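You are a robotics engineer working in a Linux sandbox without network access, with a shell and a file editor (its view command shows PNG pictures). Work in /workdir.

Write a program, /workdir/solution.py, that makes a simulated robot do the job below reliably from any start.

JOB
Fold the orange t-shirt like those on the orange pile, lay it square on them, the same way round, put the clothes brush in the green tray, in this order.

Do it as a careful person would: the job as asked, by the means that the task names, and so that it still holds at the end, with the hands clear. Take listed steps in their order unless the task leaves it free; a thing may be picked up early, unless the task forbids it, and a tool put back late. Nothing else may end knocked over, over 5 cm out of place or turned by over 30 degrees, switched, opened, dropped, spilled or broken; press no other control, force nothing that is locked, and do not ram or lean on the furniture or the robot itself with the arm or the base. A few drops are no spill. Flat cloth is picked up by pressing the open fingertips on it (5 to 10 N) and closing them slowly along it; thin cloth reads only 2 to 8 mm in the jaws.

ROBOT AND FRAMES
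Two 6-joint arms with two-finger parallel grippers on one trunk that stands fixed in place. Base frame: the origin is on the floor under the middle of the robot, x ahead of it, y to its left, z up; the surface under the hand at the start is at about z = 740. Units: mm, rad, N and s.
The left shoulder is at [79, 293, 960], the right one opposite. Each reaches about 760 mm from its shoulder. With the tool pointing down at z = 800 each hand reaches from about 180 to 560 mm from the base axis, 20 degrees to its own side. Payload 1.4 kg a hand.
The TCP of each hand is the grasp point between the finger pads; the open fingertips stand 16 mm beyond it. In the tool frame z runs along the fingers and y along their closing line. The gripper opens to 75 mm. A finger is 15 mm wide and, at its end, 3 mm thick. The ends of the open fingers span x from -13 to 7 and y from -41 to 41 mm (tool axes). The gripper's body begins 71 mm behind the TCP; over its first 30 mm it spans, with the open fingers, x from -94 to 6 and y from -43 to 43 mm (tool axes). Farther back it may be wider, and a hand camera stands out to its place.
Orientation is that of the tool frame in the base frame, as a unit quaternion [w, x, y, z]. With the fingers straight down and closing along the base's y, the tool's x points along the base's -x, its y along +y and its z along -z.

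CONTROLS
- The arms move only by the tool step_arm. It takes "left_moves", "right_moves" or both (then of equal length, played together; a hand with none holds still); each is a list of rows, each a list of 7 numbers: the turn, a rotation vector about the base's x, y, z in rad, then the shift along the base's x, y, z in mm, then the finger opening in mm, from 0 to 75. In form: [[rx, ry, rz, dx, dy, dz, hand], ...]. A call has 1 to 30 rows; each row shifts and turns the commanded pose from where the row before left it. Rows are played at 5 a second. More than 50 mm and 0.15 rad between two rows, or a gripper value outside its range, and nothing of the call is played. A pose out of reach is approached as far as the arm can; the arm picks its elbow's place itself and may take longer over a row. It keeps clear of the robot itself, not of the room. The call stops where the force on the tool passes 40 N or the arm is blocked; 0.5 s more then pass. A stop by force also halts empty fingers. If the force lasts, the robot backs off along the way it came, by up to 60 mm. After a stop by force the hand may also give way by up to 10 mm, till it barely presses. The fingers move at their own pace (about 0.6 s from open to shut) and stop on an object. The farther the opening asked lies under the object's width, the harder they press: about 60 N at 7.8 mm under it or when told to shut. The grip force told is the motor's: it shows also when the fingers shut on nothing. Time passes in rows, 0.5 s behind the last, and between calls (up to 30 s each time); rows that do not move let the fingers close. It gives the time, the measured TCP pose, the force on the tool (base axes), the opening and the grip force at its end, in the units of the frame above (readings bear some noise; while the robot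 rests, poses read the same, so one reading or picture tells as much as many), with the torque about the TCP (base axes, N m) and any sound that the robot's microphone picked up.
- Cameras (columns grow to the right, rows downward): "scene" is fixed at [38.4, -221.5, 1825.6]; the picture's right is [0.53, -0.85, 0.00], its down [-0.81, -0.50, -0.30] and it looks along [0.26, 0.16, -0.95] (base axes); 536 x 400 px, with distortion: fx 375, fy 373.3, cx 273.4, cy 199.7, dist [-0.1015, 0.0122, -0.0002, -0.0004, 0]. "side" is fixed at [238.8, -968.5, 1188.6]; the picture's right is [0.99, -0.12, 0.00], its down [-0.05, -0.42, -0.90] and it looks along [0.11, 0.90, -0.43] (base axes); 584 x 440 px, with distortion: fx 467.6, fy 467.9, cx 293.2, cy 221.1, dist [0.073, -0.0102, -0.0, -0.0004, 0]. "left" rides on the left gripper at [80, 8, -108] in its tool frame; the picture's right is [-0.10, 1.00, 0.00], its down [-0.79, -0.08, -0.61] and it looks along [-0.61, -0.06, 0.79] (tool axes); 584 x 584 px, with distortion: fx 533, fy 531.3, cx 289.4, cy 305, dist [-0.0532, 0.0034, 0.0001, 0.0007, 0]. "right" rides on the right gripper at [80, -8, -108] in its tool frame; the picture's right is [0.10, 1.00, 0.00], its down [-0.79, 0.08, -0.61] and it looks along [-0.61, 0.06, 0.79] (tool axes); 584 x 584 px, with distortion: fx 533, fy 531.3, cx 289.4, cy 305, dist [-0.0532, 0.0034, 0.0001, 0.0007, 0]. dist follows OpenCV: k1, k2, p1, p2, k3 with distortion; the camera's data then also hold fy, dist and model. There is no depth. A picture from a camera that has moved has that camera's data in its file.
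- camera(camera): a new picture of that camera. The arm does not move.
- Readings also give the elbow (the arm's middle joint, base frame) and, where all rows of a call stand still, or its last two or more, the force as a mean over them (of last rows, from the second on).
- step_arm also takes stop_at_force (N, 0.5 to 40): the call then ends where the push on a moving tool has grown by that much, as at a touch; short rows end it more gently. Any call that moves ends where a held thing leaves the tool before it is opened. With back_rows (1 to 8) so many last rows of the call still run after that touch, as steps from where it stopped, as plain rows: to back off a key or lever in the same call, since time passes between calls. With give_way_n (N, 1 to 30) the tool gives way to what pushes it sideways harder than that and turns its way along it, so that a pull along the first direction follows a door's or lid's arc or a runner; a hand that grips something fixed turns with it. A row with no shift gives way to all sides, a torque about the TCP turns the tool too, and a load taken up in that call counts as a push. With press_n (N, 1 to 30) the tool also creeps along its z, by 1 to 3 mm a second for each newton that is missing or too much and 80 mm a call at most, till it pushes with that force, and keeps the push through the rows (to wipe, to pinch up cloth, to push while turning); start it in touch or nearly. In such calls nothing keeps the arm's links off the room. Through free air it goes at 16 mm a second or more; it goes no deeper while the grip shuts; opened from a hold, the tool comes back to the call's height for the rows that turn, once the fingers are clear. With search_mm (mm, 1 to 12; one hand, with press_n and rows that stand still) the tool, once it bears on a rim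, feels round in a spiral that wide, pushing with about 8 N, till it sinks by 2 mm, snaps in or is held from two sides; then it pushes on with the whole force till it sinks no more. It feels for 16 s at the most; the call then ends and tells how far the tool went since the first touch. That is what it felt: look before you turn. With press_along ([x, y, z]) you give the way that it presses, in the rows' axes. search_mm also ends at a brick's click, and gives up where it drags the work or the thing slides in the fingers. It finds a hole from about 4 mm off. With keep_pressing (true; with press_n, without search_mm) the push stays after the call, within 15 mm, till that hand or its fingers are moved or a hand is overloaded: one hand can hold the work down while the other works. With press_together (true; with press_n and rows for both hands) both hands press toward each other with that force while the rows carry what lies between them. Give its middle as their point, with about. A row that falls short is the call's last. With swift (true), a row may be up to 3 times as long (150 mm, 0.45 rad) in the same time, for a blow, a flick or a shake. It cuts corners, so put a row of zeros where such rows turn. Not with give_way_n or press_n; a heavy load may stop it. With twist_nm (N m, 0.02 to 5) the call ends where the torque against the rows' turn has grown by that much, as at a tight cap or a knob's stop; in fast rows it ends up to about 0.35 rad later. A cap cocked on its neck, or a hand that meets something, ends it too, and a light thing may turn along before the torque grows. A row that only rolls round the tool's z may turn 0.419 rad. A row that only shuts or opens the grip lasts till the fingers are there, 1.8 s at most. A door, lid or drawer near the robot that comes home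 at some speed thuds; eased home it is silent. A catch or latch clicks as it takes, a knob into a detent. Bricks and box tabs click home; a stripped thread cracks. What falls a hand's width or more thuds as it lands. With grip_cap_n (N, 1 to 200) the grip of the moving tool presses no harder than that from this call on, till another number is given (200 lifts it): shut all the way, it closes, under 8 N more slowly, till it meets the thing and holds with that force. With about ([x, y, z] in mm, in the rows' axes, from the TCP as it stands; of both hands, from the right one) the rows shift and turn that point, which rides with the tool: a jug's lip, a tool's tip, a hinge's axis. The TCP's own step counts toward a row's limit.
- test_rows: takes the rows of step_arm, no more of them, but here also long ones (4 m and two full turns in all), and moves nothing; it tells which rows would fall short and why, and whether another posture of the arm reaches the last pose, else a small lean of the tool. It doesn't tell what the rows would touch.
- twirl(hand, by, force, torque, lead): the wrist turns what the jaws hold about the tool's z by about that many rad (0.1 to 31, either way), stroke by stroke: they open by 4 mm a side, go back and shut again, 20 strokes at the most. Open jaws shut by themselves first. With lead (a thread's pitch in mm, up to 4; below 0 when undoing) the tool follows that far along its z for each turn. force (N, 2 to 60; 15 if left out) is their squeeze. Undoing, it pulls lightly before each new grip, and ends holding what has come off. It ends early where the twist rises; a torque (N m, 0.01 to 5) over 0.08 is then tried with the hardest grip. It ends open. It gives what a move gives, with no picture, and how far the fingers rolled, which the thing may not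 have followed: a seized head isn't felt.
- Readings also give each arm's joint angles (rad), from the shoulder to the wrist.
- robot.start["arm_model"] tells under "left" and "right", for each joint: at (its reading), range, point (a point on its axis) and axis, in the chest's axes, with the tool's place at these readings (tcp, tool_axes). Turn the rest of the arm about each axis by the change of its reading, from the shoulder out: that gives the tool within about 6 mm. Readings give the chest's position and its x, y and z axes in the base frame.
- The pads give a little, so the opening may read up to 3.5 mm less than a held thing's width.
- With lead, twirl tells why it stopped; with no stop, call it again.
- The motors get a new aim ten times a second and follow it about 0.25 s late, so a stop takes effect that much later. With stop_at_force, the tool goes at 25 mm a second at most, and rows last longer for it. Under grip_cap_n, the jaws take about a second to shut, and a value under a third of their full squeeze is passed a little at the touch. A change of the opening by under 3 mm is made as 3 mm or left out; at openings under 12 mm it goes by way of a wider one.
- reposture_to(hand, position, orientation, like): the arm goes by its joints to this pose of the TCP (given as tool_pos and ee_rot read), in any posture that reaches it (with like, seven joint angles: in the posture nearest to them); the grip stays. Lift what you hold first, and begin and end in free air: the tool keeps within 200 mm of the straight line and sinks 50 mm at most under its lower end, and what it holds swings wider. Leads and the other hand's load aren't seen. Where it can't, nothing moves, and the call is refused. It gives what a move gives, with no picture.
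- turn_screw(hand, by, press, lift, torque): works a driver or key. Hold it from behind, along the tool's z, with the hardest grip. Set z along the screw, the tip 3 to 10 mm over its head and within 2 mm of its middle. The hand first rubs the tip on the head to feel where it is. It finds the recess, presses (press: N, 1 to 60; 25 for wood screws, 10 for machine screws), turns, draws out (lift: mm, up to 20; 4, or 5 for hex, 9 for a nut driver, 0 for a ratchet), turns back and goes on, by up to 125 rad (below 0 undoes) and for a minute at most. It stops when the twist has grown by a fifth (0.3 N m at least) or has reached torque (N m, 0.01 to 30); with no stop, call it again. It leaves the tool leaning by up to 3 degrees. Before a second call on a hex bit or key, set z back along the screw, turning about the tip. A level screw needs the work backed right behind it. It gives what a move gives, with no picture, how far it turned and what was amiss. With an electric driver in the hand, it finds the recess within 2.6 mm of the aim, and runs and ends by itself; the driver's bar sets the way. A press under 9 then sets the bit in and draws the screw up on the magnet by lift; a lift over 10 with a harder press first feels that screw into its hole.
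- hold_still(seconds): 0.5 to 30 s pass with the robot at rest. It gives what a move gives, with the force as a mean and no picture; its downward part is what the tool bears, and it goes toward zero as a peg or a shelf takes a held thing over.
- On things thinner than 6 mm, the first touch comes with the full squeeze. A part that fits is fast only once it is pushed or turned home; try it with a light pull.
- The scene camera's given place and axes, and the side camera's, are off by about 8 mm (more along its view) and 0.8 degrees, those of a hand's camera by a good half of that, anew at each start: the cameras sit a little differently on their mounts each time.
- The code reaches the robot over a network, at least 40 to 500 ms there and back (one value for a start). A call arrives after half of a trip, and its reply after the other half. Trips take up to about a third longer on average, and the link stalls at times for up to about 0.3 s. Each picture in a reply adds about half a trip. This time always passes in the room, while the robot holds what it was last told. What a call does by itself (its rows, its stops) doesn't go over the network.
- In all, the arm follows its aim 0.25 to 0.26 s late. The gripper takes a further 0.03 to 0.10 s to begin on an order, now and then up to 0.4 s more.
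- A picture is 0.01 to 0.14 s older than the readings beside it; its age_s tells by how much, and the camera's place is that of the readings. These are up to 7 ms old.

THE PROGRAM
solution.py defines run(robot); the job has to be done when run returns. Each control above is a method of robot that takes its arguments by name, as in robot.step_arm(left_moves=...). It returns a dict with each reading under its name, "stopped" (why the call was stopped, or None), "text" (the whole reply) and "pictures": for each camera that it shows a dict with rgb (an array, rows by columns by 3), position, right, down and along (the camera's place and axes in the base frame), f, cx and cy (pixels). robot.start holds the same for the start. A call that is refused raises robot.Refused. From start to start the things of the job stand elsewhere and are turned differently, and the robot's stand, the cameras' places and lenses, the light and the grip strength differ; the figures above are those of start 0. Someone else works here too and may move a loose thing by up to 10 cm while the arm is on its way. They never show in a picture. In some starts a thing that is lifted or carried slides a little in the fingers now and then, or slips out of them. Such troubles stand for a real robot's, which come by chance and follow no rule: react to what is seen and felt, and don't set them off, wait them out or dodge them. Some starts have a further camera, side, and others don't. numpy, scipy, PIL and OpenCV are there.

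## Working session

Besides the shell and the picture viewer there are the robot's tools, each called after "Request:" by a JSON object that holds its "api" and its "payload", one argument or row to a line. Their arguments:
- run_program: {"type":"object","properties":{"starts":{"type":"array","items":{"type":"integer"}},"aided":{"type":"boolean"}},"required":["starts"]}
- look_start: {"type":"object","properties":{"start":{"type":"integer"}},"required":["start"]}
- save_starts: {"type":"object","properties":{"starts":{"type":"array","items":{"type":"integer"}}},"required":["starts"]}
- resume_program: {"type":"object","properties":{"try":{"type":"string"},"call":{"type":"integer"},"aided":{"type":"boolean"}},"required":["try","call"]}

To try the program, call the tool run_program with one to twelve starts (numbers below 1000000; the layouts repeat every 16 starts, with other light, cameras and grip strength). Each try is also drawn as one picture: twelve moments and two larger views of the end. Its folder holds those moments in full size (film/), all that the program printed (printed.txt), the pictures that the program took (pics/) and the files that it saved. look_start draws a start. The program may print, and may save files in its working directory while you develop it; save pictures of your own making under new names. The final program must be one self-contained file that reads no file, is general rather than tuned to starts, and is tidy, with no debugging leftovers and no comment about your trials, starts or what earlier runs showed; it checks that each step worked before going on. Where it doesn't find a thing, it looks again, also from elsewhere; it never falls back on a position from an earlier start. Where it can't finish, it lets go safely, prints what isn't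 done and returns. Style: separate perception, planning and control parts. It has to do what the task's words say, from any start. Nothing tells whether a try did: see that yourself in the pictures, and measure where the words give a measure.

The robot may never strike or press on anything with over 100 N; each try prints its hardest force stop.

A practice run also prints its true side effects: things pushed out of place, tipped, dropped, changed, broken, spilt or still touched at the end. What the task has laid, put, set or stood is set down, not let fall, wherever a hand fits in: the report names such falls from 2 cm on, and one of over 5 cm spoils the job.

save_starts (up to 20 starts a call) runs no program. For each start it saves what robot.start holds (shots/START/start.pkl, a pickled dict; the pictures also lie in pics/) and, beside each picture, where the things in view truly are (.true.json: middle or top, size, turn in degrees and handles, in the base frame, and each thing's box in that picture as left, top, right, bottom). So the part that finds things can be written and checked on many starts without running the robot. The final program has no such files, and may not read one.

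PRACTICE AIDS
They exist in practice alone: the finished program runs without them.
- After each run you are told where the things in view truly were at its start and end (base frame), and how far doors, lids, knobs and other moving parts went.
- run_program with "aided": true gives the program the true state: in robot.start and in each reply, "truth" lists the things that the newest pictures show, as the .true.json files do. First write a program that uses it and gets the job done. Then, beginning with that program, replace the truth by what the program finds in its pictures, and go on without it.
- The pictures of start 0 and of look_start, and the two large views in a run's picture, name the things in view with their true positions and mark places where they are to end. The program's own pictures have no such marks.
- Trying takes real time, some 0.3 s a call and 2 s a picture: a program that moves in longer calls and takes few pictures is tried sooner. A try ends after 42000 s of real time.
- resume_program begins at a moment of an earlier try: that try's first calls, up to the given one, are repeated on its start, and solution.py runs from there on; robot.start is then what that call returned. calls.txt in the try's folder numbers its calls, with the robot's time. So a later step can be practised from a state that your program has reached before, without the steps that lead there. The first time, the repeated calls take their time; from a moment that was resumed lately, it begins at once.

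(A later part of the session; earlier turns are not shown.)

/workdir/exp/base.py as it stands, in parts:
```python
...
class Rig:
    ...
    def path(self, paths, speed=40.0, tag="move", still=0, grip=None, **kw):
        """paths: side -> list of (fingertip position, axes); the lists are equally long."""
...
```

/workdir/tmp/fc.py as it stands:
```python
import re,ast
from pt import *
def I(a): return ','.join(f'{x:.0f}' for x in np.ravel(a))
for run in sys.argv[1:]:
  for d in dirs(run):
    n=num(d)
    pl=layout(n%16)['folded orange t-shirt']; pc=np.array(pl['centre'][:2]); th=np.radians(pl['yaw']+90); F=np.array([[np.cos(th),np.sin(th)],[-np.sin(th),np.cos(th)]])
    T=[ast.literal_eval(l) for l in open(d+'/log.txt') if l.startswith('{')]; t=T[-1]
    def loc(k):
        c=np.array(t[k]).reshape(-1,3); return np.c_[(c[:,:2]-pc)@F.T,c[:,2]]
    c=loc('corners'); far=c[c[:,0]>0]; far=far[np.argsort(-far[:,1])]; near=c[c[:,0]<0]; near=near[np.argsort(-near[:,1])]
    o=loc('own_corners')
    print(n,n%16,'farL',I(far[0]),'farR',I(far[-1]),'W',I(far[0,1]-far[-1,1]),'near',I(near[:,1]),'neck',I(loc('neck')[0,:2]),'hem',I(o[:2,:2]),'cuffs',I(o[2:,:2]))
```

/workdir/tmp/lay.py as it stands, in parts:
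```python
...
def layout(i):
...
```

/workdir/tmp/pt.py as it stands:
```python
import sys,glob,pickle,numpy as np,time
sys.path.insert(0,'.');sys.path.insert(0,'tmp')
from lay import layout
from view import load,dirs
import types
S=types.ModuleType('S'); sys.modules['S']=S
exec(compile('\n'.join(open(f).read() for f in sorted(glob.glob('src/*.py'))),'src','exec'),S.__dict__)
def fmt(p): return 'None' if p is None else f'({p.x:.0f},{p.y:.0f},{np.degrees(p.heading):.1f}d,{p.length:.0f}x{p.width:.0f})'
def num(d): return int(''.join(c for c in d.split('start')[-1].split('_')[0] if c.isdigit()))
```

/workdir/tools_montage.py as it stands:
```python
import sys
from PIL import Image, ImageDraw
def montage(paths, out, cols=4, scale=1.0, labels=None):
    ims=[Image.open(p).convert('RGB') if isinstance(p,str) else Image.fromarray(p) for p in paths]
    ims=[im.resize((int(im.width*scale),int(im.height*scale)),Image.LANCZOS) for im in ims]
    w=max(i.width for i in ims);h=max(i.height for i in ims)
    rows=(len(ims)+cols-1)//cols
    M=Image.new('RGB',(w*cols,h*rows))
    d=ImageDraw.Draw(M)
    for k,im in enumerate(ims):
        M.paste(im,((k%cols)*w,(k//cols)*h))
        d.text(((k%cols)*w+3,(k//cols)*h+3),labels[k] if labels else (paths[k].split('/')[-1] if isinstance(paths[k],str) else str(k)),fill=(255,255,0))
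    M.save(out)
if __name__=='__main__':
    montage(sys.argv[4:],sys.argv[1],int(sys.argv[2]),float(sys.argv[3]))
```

```bash
cd /workdir && cat src/4_job.py
```

```text
# ---------------------------------------------------------------------------- the job

@dataclass(frozen=True)
class Pinch:
    opening: float
    force: float
    thickness: float    # the least that the fingers hold if they have all layers
    creep: float = 0.0  # how far that force pushes leaning fingertips ahead


SHIRT_PINCH = Pinch(50.0, 10.0, 2.6)
STRIP_PINCH = Pinch(OPEN, 15.0, 5.5, 3.0)
WAD = 16.0              # fingers that stay wider than this have jammed
LAY_PLAY = 15.0         # how far the collar or the lower half may lie off
MOST_LAYS = 3           # every new one loosens the flaps a little
MOST_AIM = np.array([20.0, 50.0, 30.0])


class Job:
    def __init__(self, robot):
        self.rig = Rig(robot)
        self.arms = self.rig.arms
        self.scene = robot.start["pictures"]["scene"]
        self.middle_shift = np.zeros(3)     # corrections of the scene camera's place,
        self.pile_shift = np.zeros(3)       # as found at the shirt and at the pile
        self.flat = self.pile = None

    # ---- looking

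    def views(self, patches, shift):
        """Views of some patches: by the scene camera with the arms out of its way, then by the hands."""
        for park in plan_parks(self.arms, np.array(self.scene["position"]), patches):
            if self.rig.off(park) > 20:
                self.rig.travel(park)
            self.scene = self.rig.picture("scene")
            yield View(self.scene, shift)
        for outward in (-45, -15, 15):
            self.rig.travel({side: rest_pose(self.arms, side, outward).shifted(UP * 100) for side in SIDES})
            for side in SIDES:
                yield self.rig.hand_view(side)

    def find(self, name, finder, patches, shift):
        for view in self.views(patches, shift):
            found = finder(view)
            if found is not None:
                return found
        raise Trouble(f"the {name} is not to be seen")

    def disturbed(self, colour, *patches):
        """Whether something of a colour near some patches has left its place since the last look."""
        before, now = View(self.scene), View(self.rig.picture("scene"))
        return any(has_moved(before, now, around(patch, 130), colour) for patch in patches)

    def touch_print(self, side, garment, yaw, shift):
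        """Rest the open fingers on a garment's print; gives that spot and the scene camera's correction there."""
        pose = self.arms[side].fit(Pose(find_print(View(self.scene, shift), garment), yaw, rad(5)), (0.3, 0.5, 3.0))
        self.rig.travel({side: pose.shifted(UP * 14)}, {side: OPEN})
        self.rig.press([side], 5)
        close, spot = self.rig.hand_view(side, find_mount=True), self.rig.pose(side).tip
        self.rig.rise([side])
        error = scene_error(View(self.scene, shift), close, spot, CLOTH if spot[2] < TABLE + 20 else spot[2] - 3)
        return spot, shift if error is None else shift + error

    def find_garment(self, guess, align=square_up):
        def finder(view):
            points = garment_points(view, guess, self.pile)
            return None if points is None else align(points, guess)

        return self.find("shirt", finder, [around(guess, 40), self.pile], self.middle_shift)

    def find_pile(self, garment):
        def finder(view):
            pile = find_pile(view, self.pile)
            whole = pile and pile.length > 0.43 * self.flat.length and pile.width > 0.5 * self.flat.width
            return pile if whole else None

        return self.find("pile", finder, [around(garment, 40), around(self.pile, 20)], self.pile_shift)

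    def survey(self):
        """Find the shirt and the pile; a touch tells the pile's height and the scene camera's error."""
        found = [FIRST_LOOK]
        for _ in range(2):
            found = self.find("shirt with its pile", find_garments, found, self.middle_shift)
        self.flat, self.pile = found[0], replace(found[1], z=TABLE + 40)
        pile = self.find_pile(self.flat)
        spot, self.pile_shift = self.touch_print("right", pile, pile.heading, self.pile_shift)
        self.middle_shift = self.pile_shift
        self.flat = self.flat.shifted(self.middle_shift)
        self.pile = replace(pile, z=spot[2] - 3).shifted(self.pile_shift)

    def match_hands(self, shirt):
        """Let both hands touch the shirt's print, and bring their readings and the scene camera together."""
        shifts = {}
        for side, wish in fold_pinches(shirt, SIDE_FOLDS[0].line, shirt.width).items():
            _, shifts[side] = self.touch_print(side, shirt, wish.yaw, self.middle_shift)
            self.rig.travel({side: rest_pose(self.arms, side)})
        shift = sum(shifts.values()) / 2
        for side in SIDES:
            self.rig.correct(side, shift - shifts[side])
        self.pile_shift = self.pile_shift + self.rig.bias["right"]
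        shirt, self.middle_shift = shirt.shifted(shift - self.middle_shift), shift
        return shirt

    # ---- the shirt

    def approach(self, garment, stage_for, openings, align=square_up):
        """Bring the hands over a garment, anew if it or the pile is moved meanwhile; gives where it lies."""
        for attempt in range(3):
            if attempt:
                self.pile = self.find_pile(garment)
                garment = self.find_garment(garment, align)
            self.rig.travel(shifted(stage_for(garment), UP * 30), openings)
            if not self.disturbed(Plan.orange, garment, self.pile):
                break
        return garment

    def slide(self, garment, goal, holds_on, openings):
        """Slide a garment over the table till it lies near enough at goal."""
        for _ in range(3):
            garment = self.approach(garment, lambda it: plan_slide(self.arms, it, goal, holds_on(it))[0], openings)
            self.rig.slide(plan_slide(self.arms, garment, goal, holds_on(garment)), 4)
            garment = self.find_garment(goal)
            turn, shift = wrap(garment.heading - goal.heading), garment.centre - goal.centre
            if abs(turn) < rad(12) and np.linalg.norm(shift) < 45:
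                return garment
        raise Trouble("the shirt does not slide into place")

    def take(self, garment, stage_for, pinch, align=square_up):
        """Pinch all layers of a garment with both hands; gives where it lay and the pinches' poses."""
        openings = dict.fromkeys(SIDES, pinch.opening)
        garment = self.approach(garment, lambda it: self.rig.levelled(stage_for(it)), openings, align)
        stage, empty = stage_for(garment), SIDES
        for attempt, share in enumerate((1.0, 1.0, 0.8, 0.55)):
            poses = self.rig.levelled(stage)
            self.rig.pinch({side: poses[side] for side in empty}, pinch.force + attempt, pinch.creep)
            empty = [side for side in SIDES if not share * pinch.thickness <= self.rig.width(side) < WAD]
            if not empty:
                return garment, {side: pose.shifted(UP * (self.rig.pose(side).tip[2] - pose.tip[2]))
                                 for side, pose in poses.items()}
            self.rig.smooth_out(empty, min(OPEN, pinch.opening + 7.0 * (attempt + 1)))
            for side in empty:
                stage[side] = stage[side].shifted(-0.04 * garment.local(stage[side].tip)[0] * garment.along)
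        raise Trouble("the fingers get no hold of the shirt")

    def haul(self, stages, speed, pause=0):
        """Move the cloth that both hands hold, going on once after a stop if they still hold it."""
        for _ in range(2):
            stopped = self.rig.follow(stages, speed, pause)
            if min(map(self.rig.width, SIDES)) < 0.7:
                raise Trouble("the shirt has slipped out of the fingers")
            if not stopped:
                return
            stages = stages[np.argmin([self.rig.off(stage) for stage in stages]):]

    def fold_under(self, shirt, fold, align):
        """Fold one side of the shirt under; gives where the flat shirt would lie, and what is left of it."""
        line, sign = partial(fold_pinches, line=fold.line, width=self.flat.width), np.sign(fold.line["left"])
        shirt, pinches = self.take(shirt, line, SHIRT_PINCH, align)
        lift, lay = plan_side_fold(self.arms, pinches, sign * shirt.across, fold)
        self.rig.unload(SIDES)
        self.haul(lift, 30.0, 2)
        self.haul(lay, 16.0)
        self.rig.grip(dict.fromkeys(SIDES, 30.0))
        self.rig.rise(SIDES)
        shirt = shirt.moved(across=sign * fold.overrun)
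        folded = self.find_garment(shirt)
        if folded.width > fold.most_left * self.flat.width or folded.length < 0.8 * self.flat.length:
            raise Trouble("a side of the shirt is not folded under")
        return shirt, folded

    def fold_sides(self, shirt):
        """Fold the near and the far side under; gives the strip."""
        shirt, _ = self.fold_under(shirt, SIDE_FOLDS[0], square_up)
        return self.fold_under(self.find_garment(shirt, align_to_side), SIDE_FOLDS[1], align_to_side)[1]

    def lay_on_pile(self, strip):
        """Lift the strip by its middle line and lay it on the pile, anew till the collars lie on each other."""
        self.pile = self.find_pile(strip)
        strip, _ = self.take(strip, strip_pinches, STRIP_PINCH)
        bare, aim, lay = View(self.scene, self.pile_shift), first_aim(self.arms, self.pile), None
        self.rig.unload(SIDES)
        self.haul(plan_hang(self.arms, strip, self.pile), 25.0)
        span = min(self.rig.span(), TAUT_SPAN)
        for _ in range(MOST_LAYS):
            back = lay and [shifted(stage, UP * 25) for stage in reversed(lay)]
            carry, lay, leave = plan_lay(self.arms, strip, self.pile, span, aim)
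            self.haul(back + carry[-1:] if back else carry, 23.0, 3)
            self.haul(lay, 14.0)
            errors = lay_errors(bare, View(self.rig.picture("scene"), self.pile_shift), self.pile)
            if abs(errors).max() <= LAY_PLAY:
                break
            aim = np.clip(aim - errors, -MOST_AIM, MOST_AIM)
        self.rig.grip(dict.fromkeys(SIDES, 30.0))
        self.rig.move(leave, 20.0)
        if self.find("pile", partial(overhang, pile=self.pile), [self.pile], self.pile_shift) > 70:
            raise Trouble("the shirt does not lie square on the pile")

    def stack_shirt(self):
        self.survey()
        goal = crosswise_place(self.arms, self.flat)
        shirt = self.slide(self.flat, goal, shirt_holds, dict.fromkeys(SIDES, 0.0))
        strip = self.fold_sides(self.match_hands(shirt))
        goal = lengthwise_place(self.arms, strip, self.pile, self.flat.corners()[:, 0].min())
        self.lay_on_pile(self.slide(strip, goal, strip_holds, {"left": OPEN, "right": 0.0}))

    # ---- the brush

    def find_brush(self, expected):
        """The brush's back; it lies higher if the brush has fallen on the pile."""
        def finder(view):
            brush = find_brush(view, replace(WORKSPACE, z=TABLE + BRUSH_HEIGHT))
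            if brush is not None and self.pile.holds(brush.centre):
                return find_brush(view, around(brush, 130, z=self.pile.z + PACKET + BRUSH_HEIGHT))
            return brush

        return self.find("brush", finder, [expected], self.middle_shift)

    def find_tray(self, *patches):
        tray = self.find("tray", partial(find_tray, region=replace(WORKSPACE, z=TRAY_RIM)), patches, self.pile_shift)
        return replace(tray, z=TRAY_FLOOR)

    def take_brush(self, side, brush, place):
        """Take the brush across its middle; gives the pose that sets it down at place, or None."""
        def transfer():
            return plan_transfer(self.arms[side], replace(brush, z=brush.z - BRUSH_HEIGHT), place)

        for _ in range(3):
            pick, _ = transfer()
            self.rig.travel({side: pick.shifted(UP * 60 - 25 * direction(pick.yaw))}, {side: OPEN})
            seen = find_brush(self.rig.hand_view(side), around(brush, 130))
            if seen is None and self.disturbed(Plan.wooden, brush):
                return None
            brush, before = seen or brush, brush
            if np.linalg.norm(brush.centre - before.centre) < 12:
                break
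        pick, drop = transfer()
        self.rig.move([{side: pick.shifted(UP * 35)}])
        if not self.rig.follow([{side: pick}], 8.0, stop_at_force=18):
            self.rig.grip({side: 0.0}, 4, grip_cap_n=35)
        if 20 < self.rig.width(side) < 55:
            return drop
        self.rig.grip({side: OPEN})
        self.rig.rise([side])
        return None

    def carry_brush(self, side, brush, place, in_tray):
        """Take the brush, carry it to place and set it down, unless it slips out on the way."""
        drop = self.take_brush(side, brush, place)
        if drop is None:
            return
        held = self.rig.width(side)
        for attempt in range(3):
            if attempt:
                place, before = self.find_tray(around(place, 100)), place
                drop = self.arms[side].fit(moved_with(drop, before, place), LEVEL_JAWS)
            self.rig.follow(plan_route(self.arms, self.rig.stage([side]), {side: drop.shifted(UP * 40)}), 30.0)
            if not (in_tray and self.rig.width(side) > held / 2 and self.disturbed(Plan.greenish, place)):
                break
        if self.rig.width(side) > held / 2:
            if in_tray:
                drop = drop.shifted(place.across * tray_offset(self.rig.hand_view(side), place))
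            self.rig.follow([{side: drop.shifted(UP * height)} for height in (35, 5)], 8.0, stop_at_force=18)
            self.rig.press([side], 3)
            self.rig.grip({side: held + 14})
        self.rig.rise([side])

    def stow_brush(self):
        """The left hand brings the brush into the right hand's reach, and that puts it in the tray."""
        near_edge = self.flat.corners()[:, 0].min()
        relay = Patch(max(near_edge + 70, 330), max(0.0, self.pile.y + 220), 0.0, 120.0, 40.0, TABLE)
        expected = Patch(self.flat.x - 100, self.flat.y + 330, 0.0, 300.0, 250.0)
        for _ in range(10):
            brush = self.find_brush(expected)
            if brush.y > relay.y + 60:
                self.carry_brush("left", brush, relay, in_tray=False)
                expected = relay
                continue
            tray = self.find_tray(expected, self.pile.moved(across=-170))
            if tray.holds(brush.corners(), 6).all():
                return
            self.carry_brush("right", brush, tray, in_tray=True)
            expected = tray
        raise Trouble("the brush does not get into the tray")

    def let_go(self):
        """Set down what the hands hold, open them and draw them back."""
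        holding = [side for side in SIDES if self.rig.opening[side] == 0 and self.rig.width(side) > 0.7]
        with contextlib.suppress(Trouble, self.rig.robot.Refused):
            if holding:
                self.rig.lower(holding)
        with contextlib.suppress(Trouble, self.rig.robot.Refused):
            self.rig.grip(dict.fromkeys(SIDES, OPEN))
            self.rig.travel({side: rest_pose(self.arms, side) for side in SIDES})


def run(robot):
    job = Job(robot)
    steps = {"folding the shirt onto the pile": job.stack_shirt, "putting the brush in the tray": job.stow_brush}
    try:
        for name in list(steps):
            steps[name]()
            del steps[name]
    except (Trouble, robot.Refused) as trouble:
        print(f"Not done: {'; '.join(steps)} ({trouble}).")
        job.let_go()
```

```bash
cd /workdir && ls && ls -d tries/029* 2>/dev/null | head -20; python3 pk.py 029; python3 tmp/fc.py 029; python3 tmp/ly2.py 029; python3 tmp/mp.py 029
```

```text
an.py
exp
mk.py
mk2.py
pics
pk.py
runs
shots
solution.py
src
start0
tmp
tools_montage.py
tr.py
v2.py
v3.py
view.py
104 8 farL 69,102,806 farR 84,-80,786 W 181 near 82,-57 neck 84,12 hem 73,44,96,-39 cuffs 25,20,42,-21
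107 11 farL 78,77,804 farR 84,-84,791 W 161 near 82,-68 neck 83,-7 hem 84,39,82,-38 cuffs 25,39,26,-53
108 12 farL 74,96,787 farR 86,-72,786 W 167 near 85,-68 neck 86,-2 hem 79,19,87,-31 cuffs 30,16,39,-27
115 3 farL 71,100,792 farR 101,-65,785 W 165 near 83,-63 neck 87,17 hem 72,20,111,-37 cuffs 36,43,41,-30
117 5 farL 52,101,784 farR 72,-85,791 W 186 near 85,-65 neck 73,19 hem 61,26,85,-21 cuffs 49,29,33,-22
118 6 farL 67,114,782 farR 62,-90,790 W 205 near 86,-66 neck 83,11 hem 71,61,51,-45 cuffs 34,23,52,-4
119 7 farL 79,92,798 farR 96,-73,805 W 165 near 71,-72 neck 95,1 hem 79,54,101,-33 cuffs 21,57,50,-38
121 9 farL 61,102,788 farR 85,-62,796 W 163 near 76,-69 neck 80,13 hem 61,36,77,-17 cuffs 34,32,18,-16
131 3 farL 226,255,754 farR 116,151,748 W 104 near 487,306 neck 180,203 hem -85,471,-137,358 cuffs 149,283,85,210
135 7 farL 79,93,798 farR 110,-70,788 W 163 near 61,-72 neck 96,1 hem 80,57,117,-49 cuffs 29,59,41,-39
147 3 farL 226,267,743 farR 156,160,743 W 107 near 458,314 neck 180,206 hem -111,409,-127,375 cuffs 157,293,90,215
151 7 farL 66,105,793 farR 91,-73,798 W 177 near 75,-68 neck 87,2 hem 65,40,101,-24 cuffs 36,55,48,-19
== 104 8
  start 133,-24 s48 t6 L11,73,19 R-24,68,-16 end -70,5 s48 t10 | neck 85,11 hem 84,2 far 102,-80 near 85,-65 o0.24 z823
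== 107 11
  start 133,-6 s52 t1 L3,72,19 R-10,71,-16 end -74,-3 s50 t1 | neck 82,-7 hem 83,1 far 78,-83 near 82,-71 o0.24 z823
== 108 12
  start 126,-15 s49 t13 L29,89,25 R-20,70,-21 end -74,-1 s43 t10 | neck 85,-1 hem 82,-5 far 95,-70 near 81,-75 o0.25 z823
== 115 3
  start 141,12 s53 t-6 L8,73,21 R-13,72,-19 end -68,2 s53 t-2 | neck 67,16 hem 73,-5 far 99,-67 near 74,-62 o0.21 z847
  start 139,11 s51 t-5 L7,72,20 R-12,72,-20 end -49,2 s54 t-2 | neck 86,15 hem 91,-10 far 104,-59 near 76,-63 o0.21 z845
== 117 5
  start 133,-13 s55 t0 L11,72,20 R-25,69,-14 end -70,9 s56 t4 | neck 74,18 hem 73,2 far 101,-87 near 85,-72 o0.24 z838
== 118 6
  start 122,9 s62 t4 L38,84,29 R-11,72,-20 end -76,12 s63 t1 | neck 80,27 hem 70,5 far 114,-73 near 103,-61 o0.27 z830
  start 118,22 s61 t1 L33,81,29 R-9,71,-20 end -71,5 s62 t-4 | neck 84,10 hem 61,7 far 114,-91 near 101,-67 o0.28 z830
== 119 7
  start 138,9 s61 t-2 L1,71,20 R-9,72,-16 end -72,1 s61 t0 | neck 77,-16 hem 75,9 far 95,-91 near 71,-78 o0.24 z833
  start 139,-6 s61 t4 L5,71,18 R-10,71,-17 end -53,5 s62 t5 | neck 94,-0 hem 89,10 far 91,-74 near 74,-74 o0.24 z833
== 121 9
  start 135,2 s57 t-1 L3,72,20 R-12,71,-19 end -75,2 s57 t3 | neck 79,13 hem 68,9 far 102,-62 near 77,-66 o0.24 z833
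== 131 3
== 135 7
  start 134,8 s61 t-2 L1,71,19 R-10,72,-16 end -71,-0 s62 t0 | neck 76,-9 hem 73,-5 far 101,-68 near 75,-80 o0.25 z838
  start 134,-3 s62 t4 L5,71,18 R-10,70,-18 end -52,4 s61 t3 | neck 95,2 hem 98,5 far 93,-70 near 79,-75 o0.25 z838
== 147 3
== 151 7
  start 138,13 s57 t-1 L2,71,20 R-9,72,-15 end -75,-1 s60 t0 | neck 69,-5 hem 65,11 far 94,-55 near 76,-73 o0.24 z840
  start 138,3 s57 t6 L5,71,18 R-9,70,-17 end -57,3 s60 t4 | neck 86,1 hem 83,7 far 104,-74 near 80,-68 o0.25 z838
029 104 L8 | l r457 att 34,1 d 0,4,1 drift 8,5 z749 w47.7 | r r455 att 34,0 d 1,6,0 drift 20,-1 z753 w49.8 STOP | spring 1
029 107 L11 | l r437 att 34,2 d 0,4,2 drift 6,6 z748 w7.0 | r r504 att 34,2 d 1,6,-2 drift 23,-6 z743 w7.4 | spring 7
029 108 L12 | l r477 att 34,3 d 0,4,-1 drift 7,-2 z746 w7.2 | r r471 att 34,3 d 1,6,-3 drift 23,-14 z744 w6.8 | spring 7
029 115 L3 | l r492 att 26,-3 d 1,1,-1 drift 3,-3 z744 w7.5 | r r591 att 35,1 d 1,4,0 drift 13,-0 z753 w7.2 | spring 1
029 117 L5 | l r489 att 34,-3 d 1,4,-2 drift 9,-6 z745 w22.8 | r r463 att 34,1 d 1,6,-2 drift 22,-11 z749 w23.5 STOP | spring 2
029 118 L6 | l r497 att 32,-2 d 0,3,2 drift 4,7 z745 w7.0 | r r517 att 34,2 d 2,6,0 drift 21,-2 z735 w6.1 | spring 1
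029 119 L7 | l r424 att 34,-4 d 0,3,2 drift 5,7 z746 w7.0 | r r517 att 33,2 d 1,7,-2 drift 25,-9 z738 w6.8 | spring 4
029 121 L9 | l r480 att 34,-2 d 1,4,0 drift 6,-1 z745 w7.3 | r r543 att 34,1 d 1,7,-1 drift 21,-6 z744 w7.0 | spring 5
029 131 L3 | l r494 att 26,-2 d 1,3,-1 drift 3,-5 z744 w6.8 | r r586 att 34,1 d -1,4,-3 drift 14,-14 z752 w3.1
029 135 L7 | l r420 att 34,-3 d 0,3,2 drift 5,7 z746 w7.0 | r r509 att 34,3 d 1,7,-2 drift 24,-10 z738 w6.2 | spring 3
029 147 L3 | l r496 att 23,-3 d 1,2,-1 drift 1,-6 z746 w33.8 | r r588 att 34,-1 d 0,2,0 drift 7,-4 z756 w34.4 STOP
029 151 L7 | l r419 att 35,-3 d 0,2,1 drift 6,7 z746 w7.3 | r r526 att 34,3 d 1,7,-2 drift 23,-10 z738 w6.4 | spring 6
```

View /workdir/tmp/a.png

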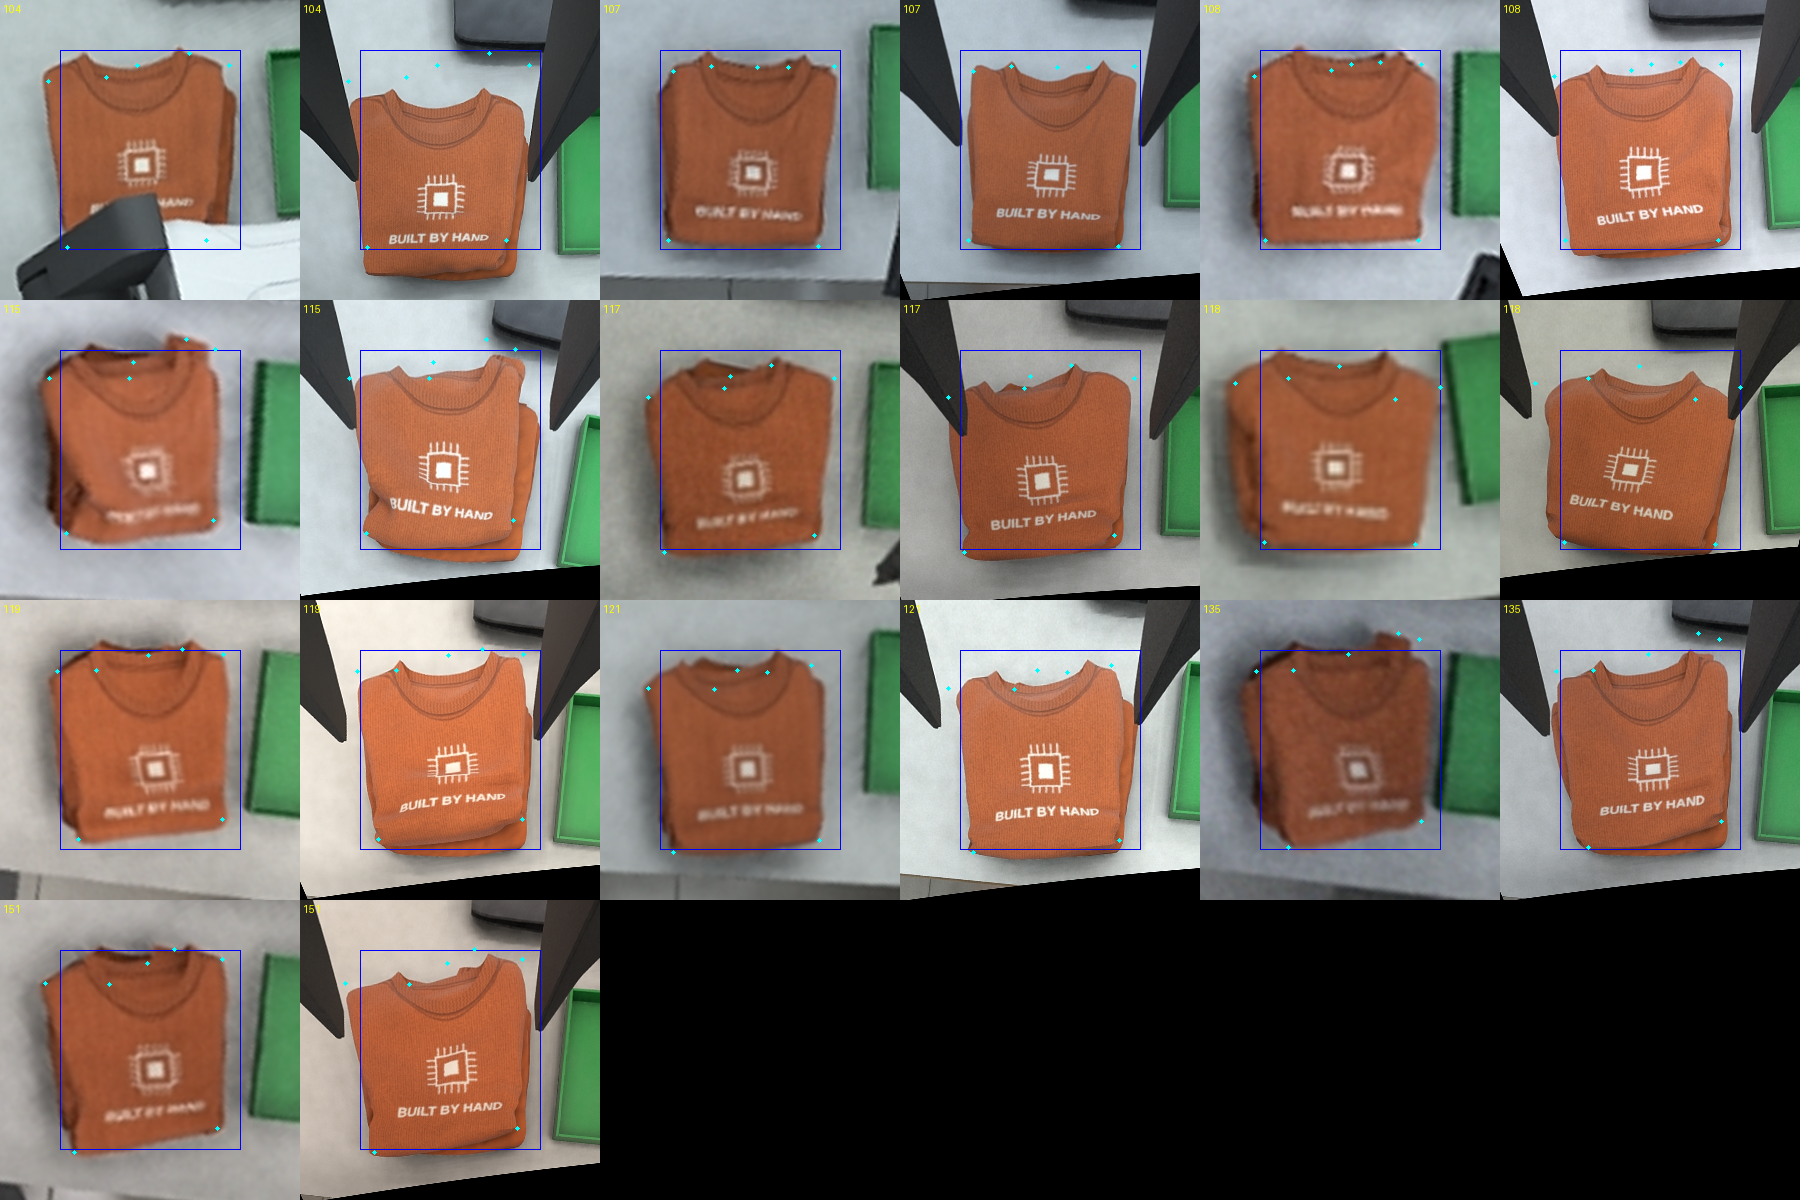

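```bash
cd /workdir && ls runs | tail -14 && cat tmp/br.py && python3 tmp/br.py 029 2>&1 | tail -14; cat view.py; cat exp/dbg.py; cat mk2.py
```

```text
027_start96
027_start98
029_start104
029_start107
029_start108
029_start115
029_start117
029_start118
029_start119
029_start121
029_start131
029_start135
029_start147
029_start151
import sys,re,ast,numpy as np
sys.path.insert(0,'.');sys.path.insert(0,'tmp')
from view import *
from lay import layout
def I(a): return ','.join(f'{x:.0f}' for x in np.ravel(a))
for run in sys.argv[1:]:
  for d in dirs(run):
    n=int(d.split('start')[-1]); Ly=layout(n%16); tr=[v for k,v in Ly.items() if 'tray' in k][0]
    L=open(d+'/log.txt').read().split('\n'); cal=[]; b=None; seen=None; hand=None; stop=''
    for i,l in enumerate(L):
        m=re.match(r'   > touch_print (\w)\w+ (.*)',l)
        if m: cal.append(np.array(list(map(float,re.findall(r'-?[\d.]+',m[2])[3:5]))))
        if l.startswith('   brush'): b=np.array(list(map(float,re.findall(r'-?[\d.]+',l))))
        m=re.match(r'   > find tray \((.*?)\)',l)
        if m and hand is None: seen=np.array(list(map(float,re.findall(r'-?[\d.]+',m[1]))))
        m=re.match(r'\[\d+\] grip<carry_brush.*\| r\d+ \[([-\d ]+)\] \[([-\d ]+)\]',l)
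        if m: hand=np.array(m[1].split(),float); att=m[2]
        if 'STOP' in l and 'carry_brush' in l: stop+=' '+re.search(r'STOP=(.{30})',l)[1]+re.search(r'\[[-\d ]+\] \[[-\d ]+\] F=\[[-\d ]+\]',l)[0]
    if hand is None or len(cal)<3: continue
    T=np.array(tr['centre'][:2])
    print(run,n,'brush-tray',I(b[:2]-T),f'z{b[2]:.0f} yaw{b[3]:.0f}','seen-tray',I(seen[:2]-T),'hand-brush',I(hand[:2]-b[:2]),'z',hand[2],att,'biasR',I((cal[1]-cal[2])/2),stop)
029 104 brush-tray -1,1 z759 yaw94 seen-tray -1,-3 hand-brush -1,-3 z 753.0 1 0 0 biasR 1,-5 
029 107 brush-tray -2,2 z759 yaw90 seen-tray -5,-2 hand-brush -3,1 z 752.0 0 0 0 biasR 0,-2 
029 108 brush-tray -2,1 z759 yaw-94 seen-tray -6,-6 hand-brush -3,-1 z 751.0 0 0 0 biasR -2,-6 
029 115 brush-tray -8,3 z759 yaw-84 seen-tray 0,7 hand-brush 5,-1 z 749.0  0 20  0 biasR 4,-1 
029 117 brush-tray -5,1 z759 yaw-91 seen-tray -4,4 hand-brush 1,-1 z 764.0 0 0 0 biasR 2,2 
029 118 brush-tray 0,2 z759 yaw96 seen-tray -3,8 hand-brush -5,4 z 750.0 0 5 0 biasR 2,8  stopped in row 6 (left hand): [478 363 865] [32  5  0] F=[ 2  0 -1]
029 119 brush-tray 0,-1 z759 yaw89 seen-tray -3,5 hand-brush -4,2 z 750.0 0 0 0 biasR 0,8 
029 121 brush-tray -8,0 z763 yaw94 seen-tray -4,3 hand-brush 4,1 z 756.0 0 5 0 biasR 0,3  stopped in row 6 (left hand): [449 413 865] [-8  5  0] F=[0 0 0] stopped in row 1 (left hand): [434   6 788] [0 5 0] F=[ 7 -6 -1]
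029 135 brush-tray -3,0 z759 yaw89 seen-tray -4,8 hand-brush -2,2 z 750.0 0 0 0 biasR 0,8 
029 151 brush-tray 3,0 z759 yaw89 seen-tray -2,4 hand-brush -4,1 z 751.0 0 0 0 biasR -1,6  stopped in row 4 (right hand):[ 270 -725  805] [ 1 -2 -1] F=[ 0  1 15]
"""view.py RUN [idx=-1] [cols] : top-down rectified scene pictures of every start of a run"""
import sys,glob,json,numpy as np,cv2
from PIL import Image
from tools_montage import montage
def load(f):
    p=json.load(open(f[:-4]+'.json')); p={k:(np.array(v) if isinstance(v,list) else v) for k,v in p.items()}
    p['rgb']=np.array(Image.open(f).convert('RGB')); return p
def proj(p,P):
    d=P-p['position']; x=d@p['right']/(d@p['along']); y=d@p['down']/(d@p['along'])
    k1,k2,p1,p2,k3=p['dist']; r2=x*x+y*y; s=1+k1*r2+k2*r2*r2+k3*r2**3
    return np.stack([p['f']*(x*s+2*p1*x*y+p2*(r2+2*x*x))+p['cx'],p['fy']*(y*s+p1*(r2+2*y*y)+2*p2*x*y)+p['cy']],-1)
def top(f,xr=(720,200),yr=(300,-480),step=2.0,z=745):
    p=load(f)
    X,Y=np.meshgrid(np.arange(xr[0],xr[1],-step),np.arange(yr[0],yr[1],-step),indexing='ij')
    uv=proj(p,np.stack([X,Y,X*0+z],-1)).astype(np.float32)
    im=cv2.remap(p['rgb'],uv[...,0],uv[...,1],cv2.INTER_CUBIC)
    for x in range(0,1000,100):
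        for y in range(-700,700,100):
            r,c=int((xr[0]-x)/step),int((yr[0]-y)/step)
            if 0<=r<im.shape[0] and 0<=c<im.shape[1]: cv2.circle(im,(c,r),2 if (y==0 and x==500) else 1,(0,0,255),-1)
    return im
def dirs(run): return sorted(glob.glob(f'runs/{int(run):03d}_*'),key=lambda d:int(''.join(c for c in d.split('start')[-1].split('_')[0] if c.isdigit())))
if __name__=='__main__':
    idx=[int(i) for i in (sys.argv[2] if len(sys.argv)>2 else '-1').split(',')]
    ims=[];lab=[]
    for d in dirs(sys.argv[1]):
        fs=sorted(glob.glob(d+'/pics/*scene.png'))
        for i in idx:
            if -len(fs)<=i<len(fs): ims.append(top(fs[i]));lab.append(d[9:]+' '+fs[i].split('/')[-1][:3])
    montage(ims,'tmp/a.png',int(sys.argv[3]) if len(sys.argv)>3 else 4,1,lab)
def pictures(d):
    """(call, camera, where, file) for every picture that the program took"""
    import re
    calls=re.findall(r'^\[(\d+)\] camera (\w+) (.*)$',open(d+'/log.txt').read(),re.M)
    fs=[f for f in sorted(glob.glob(d+'/pics/*.png')) if '/000_' not in f]
    return [(int(k),c,w,f) for (k,c,w),f in zip(calls,fs[len(fs)-len(calls):] if len(fs)>len(calls) else fs)]
import os, time, pickle
_run = run
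class Spy:
    """Logs calls; hides the truth from the program."""
    def __init__(self, robot):
        self.robot, self.Refused = robot, robot.Refused
        self.start = dict(robot.start)
        self.truth = {t["name"] + ("" if "size" not in t or t.get("centre", [0, 0, 999])[2] > 760 or "folded" not in t["name"] else " low"): t for t in self.start.get("truth", [])}
        self.log = open("log.txt", "a"); self.n = 0; self.cpu = time.process_time()
    def say(self, *a):
        self.log.write(" ".join(map(str, a)) + "\n"); self.log.flush()
    def where(self):
        import sys
        f = sys._getframe(2); out = []
        while f and f.f_code.co_name != "run":
            out.append(f.f_code.co_name); f = f.f_back
        return "<".join(n for n in out if n not in ("play", "follow", "move", "picture", "views", "find", "wrapped"))[:44]
    def step_arm(self, **kw):
        cpu = time.process_time() - self.cpu
        r = self.robot.step_arm(**kw); self.n += 1
        self.cpu = time.process_time()
        out = f"[{self.n}] {self.where()} t={r['clock']} cpu={cpu:.1f}" + (f" STOP={r['stopped'][:90]}" if r["stopped"] else "")
        for s in SIDES:
            if s + "_moves" in kw:
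                w, x, y, z = r[s + "_ee_rot"]; R = Rotation.from_quat([x, y, z, w]).as_matrix()
                e = np.degrees(Rotation.from_matrix(R @ FINGERS_DOWN).as_euler("ZXY"))
                out += f" | {s[0]}{len(kw[s + '_moves'])} {np.round(np.array(r[s + '_tool_pos']) + 16 * R[:, 2]).astype(int)} {np.round([e[0], -e[2], e[1]]).astype(int)} F={np.round(r[s + '_wrist_force']).astype(int)} w={r[s + '_width']}"
        notes = [l for l in r["text"].split("\n") if l.strip() and not l.startswith(("clock", "left_", "right_", "chest", "left joints", "right joints", "stopped in", "truth"))]
        self.say(out + ("\n      NOTE " + " / ".join(notes)[:300] if notes else ""))
        return r
    def camera(self, camera):
        r = self.robot.camera(camera=camera); self.n += 1
        self.say(f"[{self.n}] camera {camera} {self.where()}")
        for t in r.get("truth", []):
            if t["name"] == "orange shop t-shirt" and camera == "scene":
                self.say({k: v for k, v in t.items() if k != "box"})
            if t["name"] == "clothes brush":
                self.say("   brush", t["centre"], t["yaw"], t["tilt"])
        return r

def _fmt(p):
    if isinstance(p, Patch): return f"({p.x:.0f},{p.y:.0f},{p.z:.0f} {math.degrees(p.heading):.1f}d {p.length:.0f}x{p.width:.0f})"
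    if isinstance(p, (tuple, list)): return " ".join(map(_fmt, p))
    if isinstance(p, np.ndarray): return str(np.round(p, 1))
    return str(p) if p is None or isinstance(p, (bool, float)) else ""

def _watch(spy, name):
    f = getattr(Job, name)
    def wrapped(self, *a, **k):
        out = f(self, *a, **k)
        spy.say("   >", name, a[0] if a and isinstance(a[0], str) else "", _fmt(out))
        return out
    setattr(Job, name, wrapped)

def run(robot):
    spy = Spy(robot)
    sid = IDS.get(tuple(int(round(x * 10)) for x in robot.start["pictures"]["scene"]["position"]), -1) if "pictures" in robot.start and "scene" in robot.start["pictures"] else -1
    for name in ("find", "touch_print", "disturbed"):
        _watch(spy, name)
    global collar_offset
    offset_of = collar_offset
    def collar_offset(*a):
        out = offset_of(*a); spy.say("   > collar", _fmt(out)); return out
    global lay_errors
    errors_of = lay_errors
    def lay_errors(*a):
        out = errors_of(*a); spy.say("   > errors", _fmt(out)); return out
    global tray_offset
    tray_of = tray_offset
    def tray_offset(*a):
        out = tray_of(*a); spy.say("   > tray offset", out); return out
    lay = Job.lay_on_pile
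    def inspect(self, strip):
        move = self.rig.move; hung = []
        def hang(stages, speed=40.0, *a, **k):
            if speed == 14.0 and not hung:
                hung.append(1)
                spy.camera("scene")
                if "side" in robot.start["pictures"]: spy.camera("side")
            move(stages, speed, *a, **k)
        self.rig.move = hang
        lay(self, strip)
        self.rig.move = move
        p = self.pile
        self.rig.travel({"left": rest_pose(self.arms, "left"), "right": self.arms["right"].fit(Pose(p.at(-85, -8, 215), p.heading, rad(-15)))}, {"right": OPEN})
        spy.camera("right")
    Job.lay_on_pile = inspect
    if "vary" in globals():
        vary(sid, spy)
    try:
        (globals().get("main") or _run)(spy)
    except Exception:
        import traceback
        print(traceback.format_exc()[-900:])
    if any(k == "side" for k in robot.start.get("pictures", {})):
        spy.camera("side")
import sys,glob,pickle
src='\n\n'.join(open(f).read() for f in sorted(glob.glob('src/*.py')))
if sys.argv[1:]:
    ids={tuple(int(round(x*10)) for x in pickle.load(open(d+'/start.pkl','rb'))['pictures']['scene']['position']):int(d[6:]) for d in glob.glob('shots/*')}
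    src+="\n\nIDS="+repr(ids)+"\n"+'\n'.join(open(f).read() for f in sys.argv[1:])
compile(src,'solution.py','exec')
open('solution.py','w').write(src)
```

```bash
cd /workdir && grep -n -A60 "> find brush" runs/029_start121/log.txt | cut -c1-260 | tail -75; python3 - <<'E'
import sys; sys.path.insert(0,'tmp')
from lay import layout
for k,v in layout(9).items(): print(k,{a:b for a,b in v.items() if a!='box'})
E
```

```text
143:   > find brush (450,457,768 -9.5d 118x41)
144-[85] travel<take_brush<carry_brush<stow_brush t=218.1 cpu=0.1 | l15 [426 464 814] [-10   5   0] F=[-1  1  3] w=74.5
145-[86] camera left hand_view<take_brush<carry_brush<stow_brush
146-   brush [456.0, 459.0, 755.0] 80.0 0
147-[87] take_brush<carry_brush<stow_brush t=218.9 cpu=0.0 | l1 [452 461 783] [-10   5   0] F=[-5 -2  1] w=74.5
148-[88] take_brush<carry_brush<stow_brush t=220.8 cpu=0.0 | l5 [450 460 751] [-9  5  0] F=[0 0 2] w=74.5
149-[89] grip<take_brush<carry_brush<stow_brush t=223.4 cpu=0.0 | l4 [450 460 750] [-10   5   0] F=[-1  1  2] w=37.4
150-[90] carry_brush<stow_brush t=225.8 cpu=0.0 STOP=stopped in row 6 (left hand): the held thing left the tool; the commanded pose is now the  | l25 [449 413 865] [-8  5  0] F=[0 0 0] w=0.0
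151-[91] rise<carry_brush<stow_brush t=227.0 cpu=0.0 | l3 [449 413 934] [-9  5  0] F=[ 1  0 -2] w=0.0
152-[92] travel<find_brush<stow_brush t=229.1 cpu=0.0 | l8 [263 335 961] [10  5  0] F=[2 1 2] w=0.0 | r8 [ 261 -336  960] [-10   5   0] F=[1 0 2] w=74.9
153-[93] camera scene find_brush<stow_brush
154-{'name': 'orange shop t-shirt', 'centre': [440.0, -208.0, 795.0], 'corners': [[510.0, -109.0, 788.0], [348.0, -143.0, 804.0], [367.0, -288.0, 806.0], [542.0, -271.0, 796.0]], 'top_z': 816.0, 'own_corners': [[513.0, -175.0, 789.0], [532.0, -227.0, 789.0], [
155-   brush [442.0, 403.0, 759.0] 85.0 79
156:   > find brush (436,396,768 -5.4d 117x32)
157-[94] travel<take_brush<carry_brush<stow_brush t=232.1 cpu=0.1 | l9 [410 402 813] [-5  5  0] F=[0 0 2] w=74.9
158-[95] camera left hand_view<take_brush<carry_brush<stow_brush
159-   brush [442.0, 403.0, 759.0] 85.0 79
160-[96] take_brush<carry_brush<stow_brush t=233.0 cpu=0.0 | l1 [436 400 784] [-4  5  0] F=[-6 -1  0] w=74.9
161-[97] take_brush<carry_brush<stow_brush t=234.9 cpu=0.0 | l5 [438 399 751] [-4  5  0] F=[-3 -1  2] w=74.9
162-[98] grip<take_brush<carry_brush<stow_brush t=237.7 cpu=0.0 | l4 [439 398 749] [-4  5  0] F=[-2 -1 -1] w=30.4
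163-[99] carry_brush<stow_brush t=243.3 cpu=0.0 | l25 [435   4 793] [0 5 0] F=[ 2 -1  1] w=30.8
164-[100] carry_brush<stow_brush t=244.4 cpu=0.0 STOP=stopped in row 1 (left hand): the held thing left the tool; the commanded pose is now the  | l5 [434   6 788] [0 5 0] F=[ 7 -6 -1] w=0.0
165-[101] grip<press<carry_brush<stow_brush t=246.4 cpu=0.0 | l7 [435   5 783] [0 5 0] F=[ 0 -1  2] w=0.0
166-[102] grip<press<carry_brush<stow_brush t=247.5 cpu=0.0 | l3 [435   5 780] [0 5 0] F=[0 0 2] w=0.0
167-[103] grip<press<carry_brush<stow_brush t=248.7 cpu=0.0 | l3 [435   5 779] [0 5 0] F=[ 3 -3  5] w=0.0
168-[104] grip<carry_brush<stow_brush t=250.9 cpu=0.0 | l2 [435   5 780] [0 5 0] F=[ 2 -2  0] w=44.4
169-[105] rise<carry_brush<stow_brush t=252.1 cpu=0.0 | l3 [434   6 843] [0 5 0] F=[ 4 -3  0] w=44.4
170-[106] travel<find_brush<stow_brush t=255.5 cpu=0.0 | l14 [263 335 962] [10  5  0] F=[ 1  0 -1] w=44.4 | r14 [ 261 -336  959] [-10   5   0] F=[-2  0 -1] w=74.9
171-[107] camera scene find_brush<stow_brush
172-{'name': 'orange shop t-shirt', 'centre': [440.0, -208.0, 795.0], 'corners': [[510.0, -109.0, 788.0], [348.0, -143.0, 804.0], [367.0, -288.0, 806.0], [542.0, -271.0, 796.0]], 'top_z': 816.0, 'own_corners': [[513.0, -175.0, 789.0], [532.0, -227.0, 789.0], [
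173-   brush [439.0, 2.0, 759.0] 89.0 90
174:   > find brush (435,-4,768 0.0d 114x16)
175-[108] travel<find_tray<stow_brush t=257.8 cpu=0.1 | l8 [260 336 960] [10  5  0] F=[2 1 1] w=44.4 | r8 [ 228 -417  960] [-35   5   0] F=[ 0  1 -1] w=74.9
176-[109] camera scene find_tray<stow_brush
177-{'name': 'orange shop t-shirt', 'centre': [440.0, -208.0, 795.0], 'corners': [[510.0, -109.0, 788.0], [348.0, -143.0, 804.0], [367.0, -288.0, 806.0], [542.0, -271.0, 796.0]], 'top_z': 816.0, 'own_corners': [[513.0, -175.0, 789.0], [532.0, -227.0, 789.0], [
178-   brush [439.0, 2.0, 759.0] 89.0 90
179-   > find tray (501,-392,754 0.0d 170x88)
180-[110] travel<take_brush<carry_brush<stow_brush t=261.6 cpu=0.1 | r15 [410  -8 813] [0 5 0] F=[0 0 1] w=74.9
181-[111] camera right hand_view<take_brush<carry_brush<stow_brush
182-   brush [439.0, 2.0, 759.0] 89.0 90
183-[112] take_brush<carry_brush<stow_brush t=262.7 cpu=0.0 | r2 [441  -6 784] [-4  5  0] F=[-8 -5  1] w=74.9
184-[113] take_brush<carry_brush<stow_brush t=264.6 cpu=0.0 | r5 [441  -7 751] [-4  5  0] F=[-1  0  2] w=74.9
185-[114] grip<take_brush<carry_brush<stow_brush t=267.6 cpu=0.0 | r4 [442  -6 750] [-4  5  0] F=[-5 -4  2] w=30.4
186-[115] carry_brush<stow_brush t=273.2 cpu=0.0 | r25 [ 500 -396  795] [0 5 0] F=[0 0 1] w=30.4
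187-[116] camera scene disturbed<carry_brush<stow_brush
188-{'name': 'orange shop t-shirt', 'centre': [440.0, -208.0, 795.0], 'corners': [[510.0, -109.0, 788.0], [348.0, -143.0, 804.0], [367.0, -288.0, 806.0], [542.0, -271.0, 796.0]], 'top_z': 816.0, 'own_corners': [[513.0, -175.0, 789.0], [532.0, -227.0, 789.0], [
189-   brush [498.0, -398.0, 802.0] -153.0 92
190-   > disturbed  False
191-[117] camera right hand_view<carry_brush<stow_brush
192-   brush [498.0, -398.0, 802.0] -152.0 92
193-   > tray offset 0.75
194-[118] carry_brush<stow_brush t=275.4 cpu=0.0 | r5 [ 500 -393  759] [0 5 0] F=[-5  1  4] w=30.4
195-[119] grip<press<carry_brush<stow_brush t=277.4 cpu=0.0 | r7 [ 500 -393  758] [0 5 0] F=[0 0 4] w=30.4
196-[120] grip<carry_brush<stow_brush t=278.6 cpu=0.0 | r2 [ 501 -394  756] [0 5 0] F=[-5  1  0] w=44.4
197-[121] rise<carry_brush<stow_brush t=279.8 cpu=0.0 | r3 [ 500 -393  822] [0 5 0] F=[ 0  0 -2] w=44.4
198-[122] travel<find_brush<stow_brush t=283.3 cpu=0.0 | l15 [262 336 960] [10  5  0] F=[0 0 0] w=44.4 | r15 [ 230 -420  963] [-35   5   0] F=[ 1 -1  1] w=44.4
199-[123] camera scene find_brush<stow_brush
200-{'name': 'orange shop t-shirt', 'centre': [440.0, -208.0, 795.0], 'corners': [[510.0, -109.0, 788.0], [348.0, -143.0, 804.0], [367.0, -288.0, 806.0], [542.0, -271.0, 796.0]], 'top_z': 816.0, 'own_corners': [[513.0, -175.0, 789.0], [532.0, -227.0, 789.0], [
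201-   brush [497.0, -395.0, 763.0] 94.0 90
202:   > find brush (496,-406,768 4.0d 112x16)
203-[124] camera scene find_tray<stow_brush
204-{'name': 'orange shop t-shirt', 'centre': [440.0, -208.0, 795.0], 'corners': [[510.0, -109.0, 788.0], [348.0, -143.0, 804.0], [367.0, -288.0, 806.0], [542.0, -271.0, 796.0]], 'top_z': 816.0, 'own_corners': [[513.0, -175.0, 789.0], [532.0, -227.0, 789.0], [
205-   brush [497.0, -395.0, 763.0] 94.0 90
206-   > find tray (501,-392,754 0.0d 170x88)
207-[125] camera side 
208-   brush [497.0, -395.0, 763.0] 94.0 90
orange shop t-shirt {'name': 'orange shop t-shirt', 'centre': [562.0, 135.0, 742.0], 'corners': [[762.0, 292.0, 743.0], [453.0, 361.0, 743.0], [469.0, -99.0, 743.0], [772.0, -9.0, 742.0]], 'top_z': 748.0, 'own_corners': [[772.0, -9.0, 742.0], [762.0, 292.0, 743.0], [453.0, 361.0, 743.0], [469.0, -99.0, 743.0]], 'lies_open': 1.0, 'neck': [382.0, 129.0, 742.0]}
clothes brush {'name': 'clothes brush', 'centre': [456.0, 459.0, 755.0], 'size': [38.0, 120.0, 31.0], 'yaw': 80.0, 'tilt': 0, 'foot_top_z': [740.0, 771.0]}
green tray {'name': 'green tray', 'centre': [505.0, -395.0, 750.0], 'size': [84.0, 170.0, 20.0], 'yaw': -90.0, 'tilt': 0, 'foot_top_z': [740.0, 760.0]}
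folded orange t-shirt {'name': 'folded orange t-shirt', 'centre': [454.0, -214.0, 770.0], 'size': [180.0, 199.0, 20.0], 'yaw': -87.0, 'tilt': 0, 'foot_top_z': [760.0, 781.0]}
folded orange t-shirt low {'name': 'folded orange t-shirt', 'centre': [461.0, -221.0, 750.0], 'size': [180.0, 199.0, 20.0], 'yaw': -89.0, 'tilt': 0, 'foot_top_z': [737.0, 762.0]}
```

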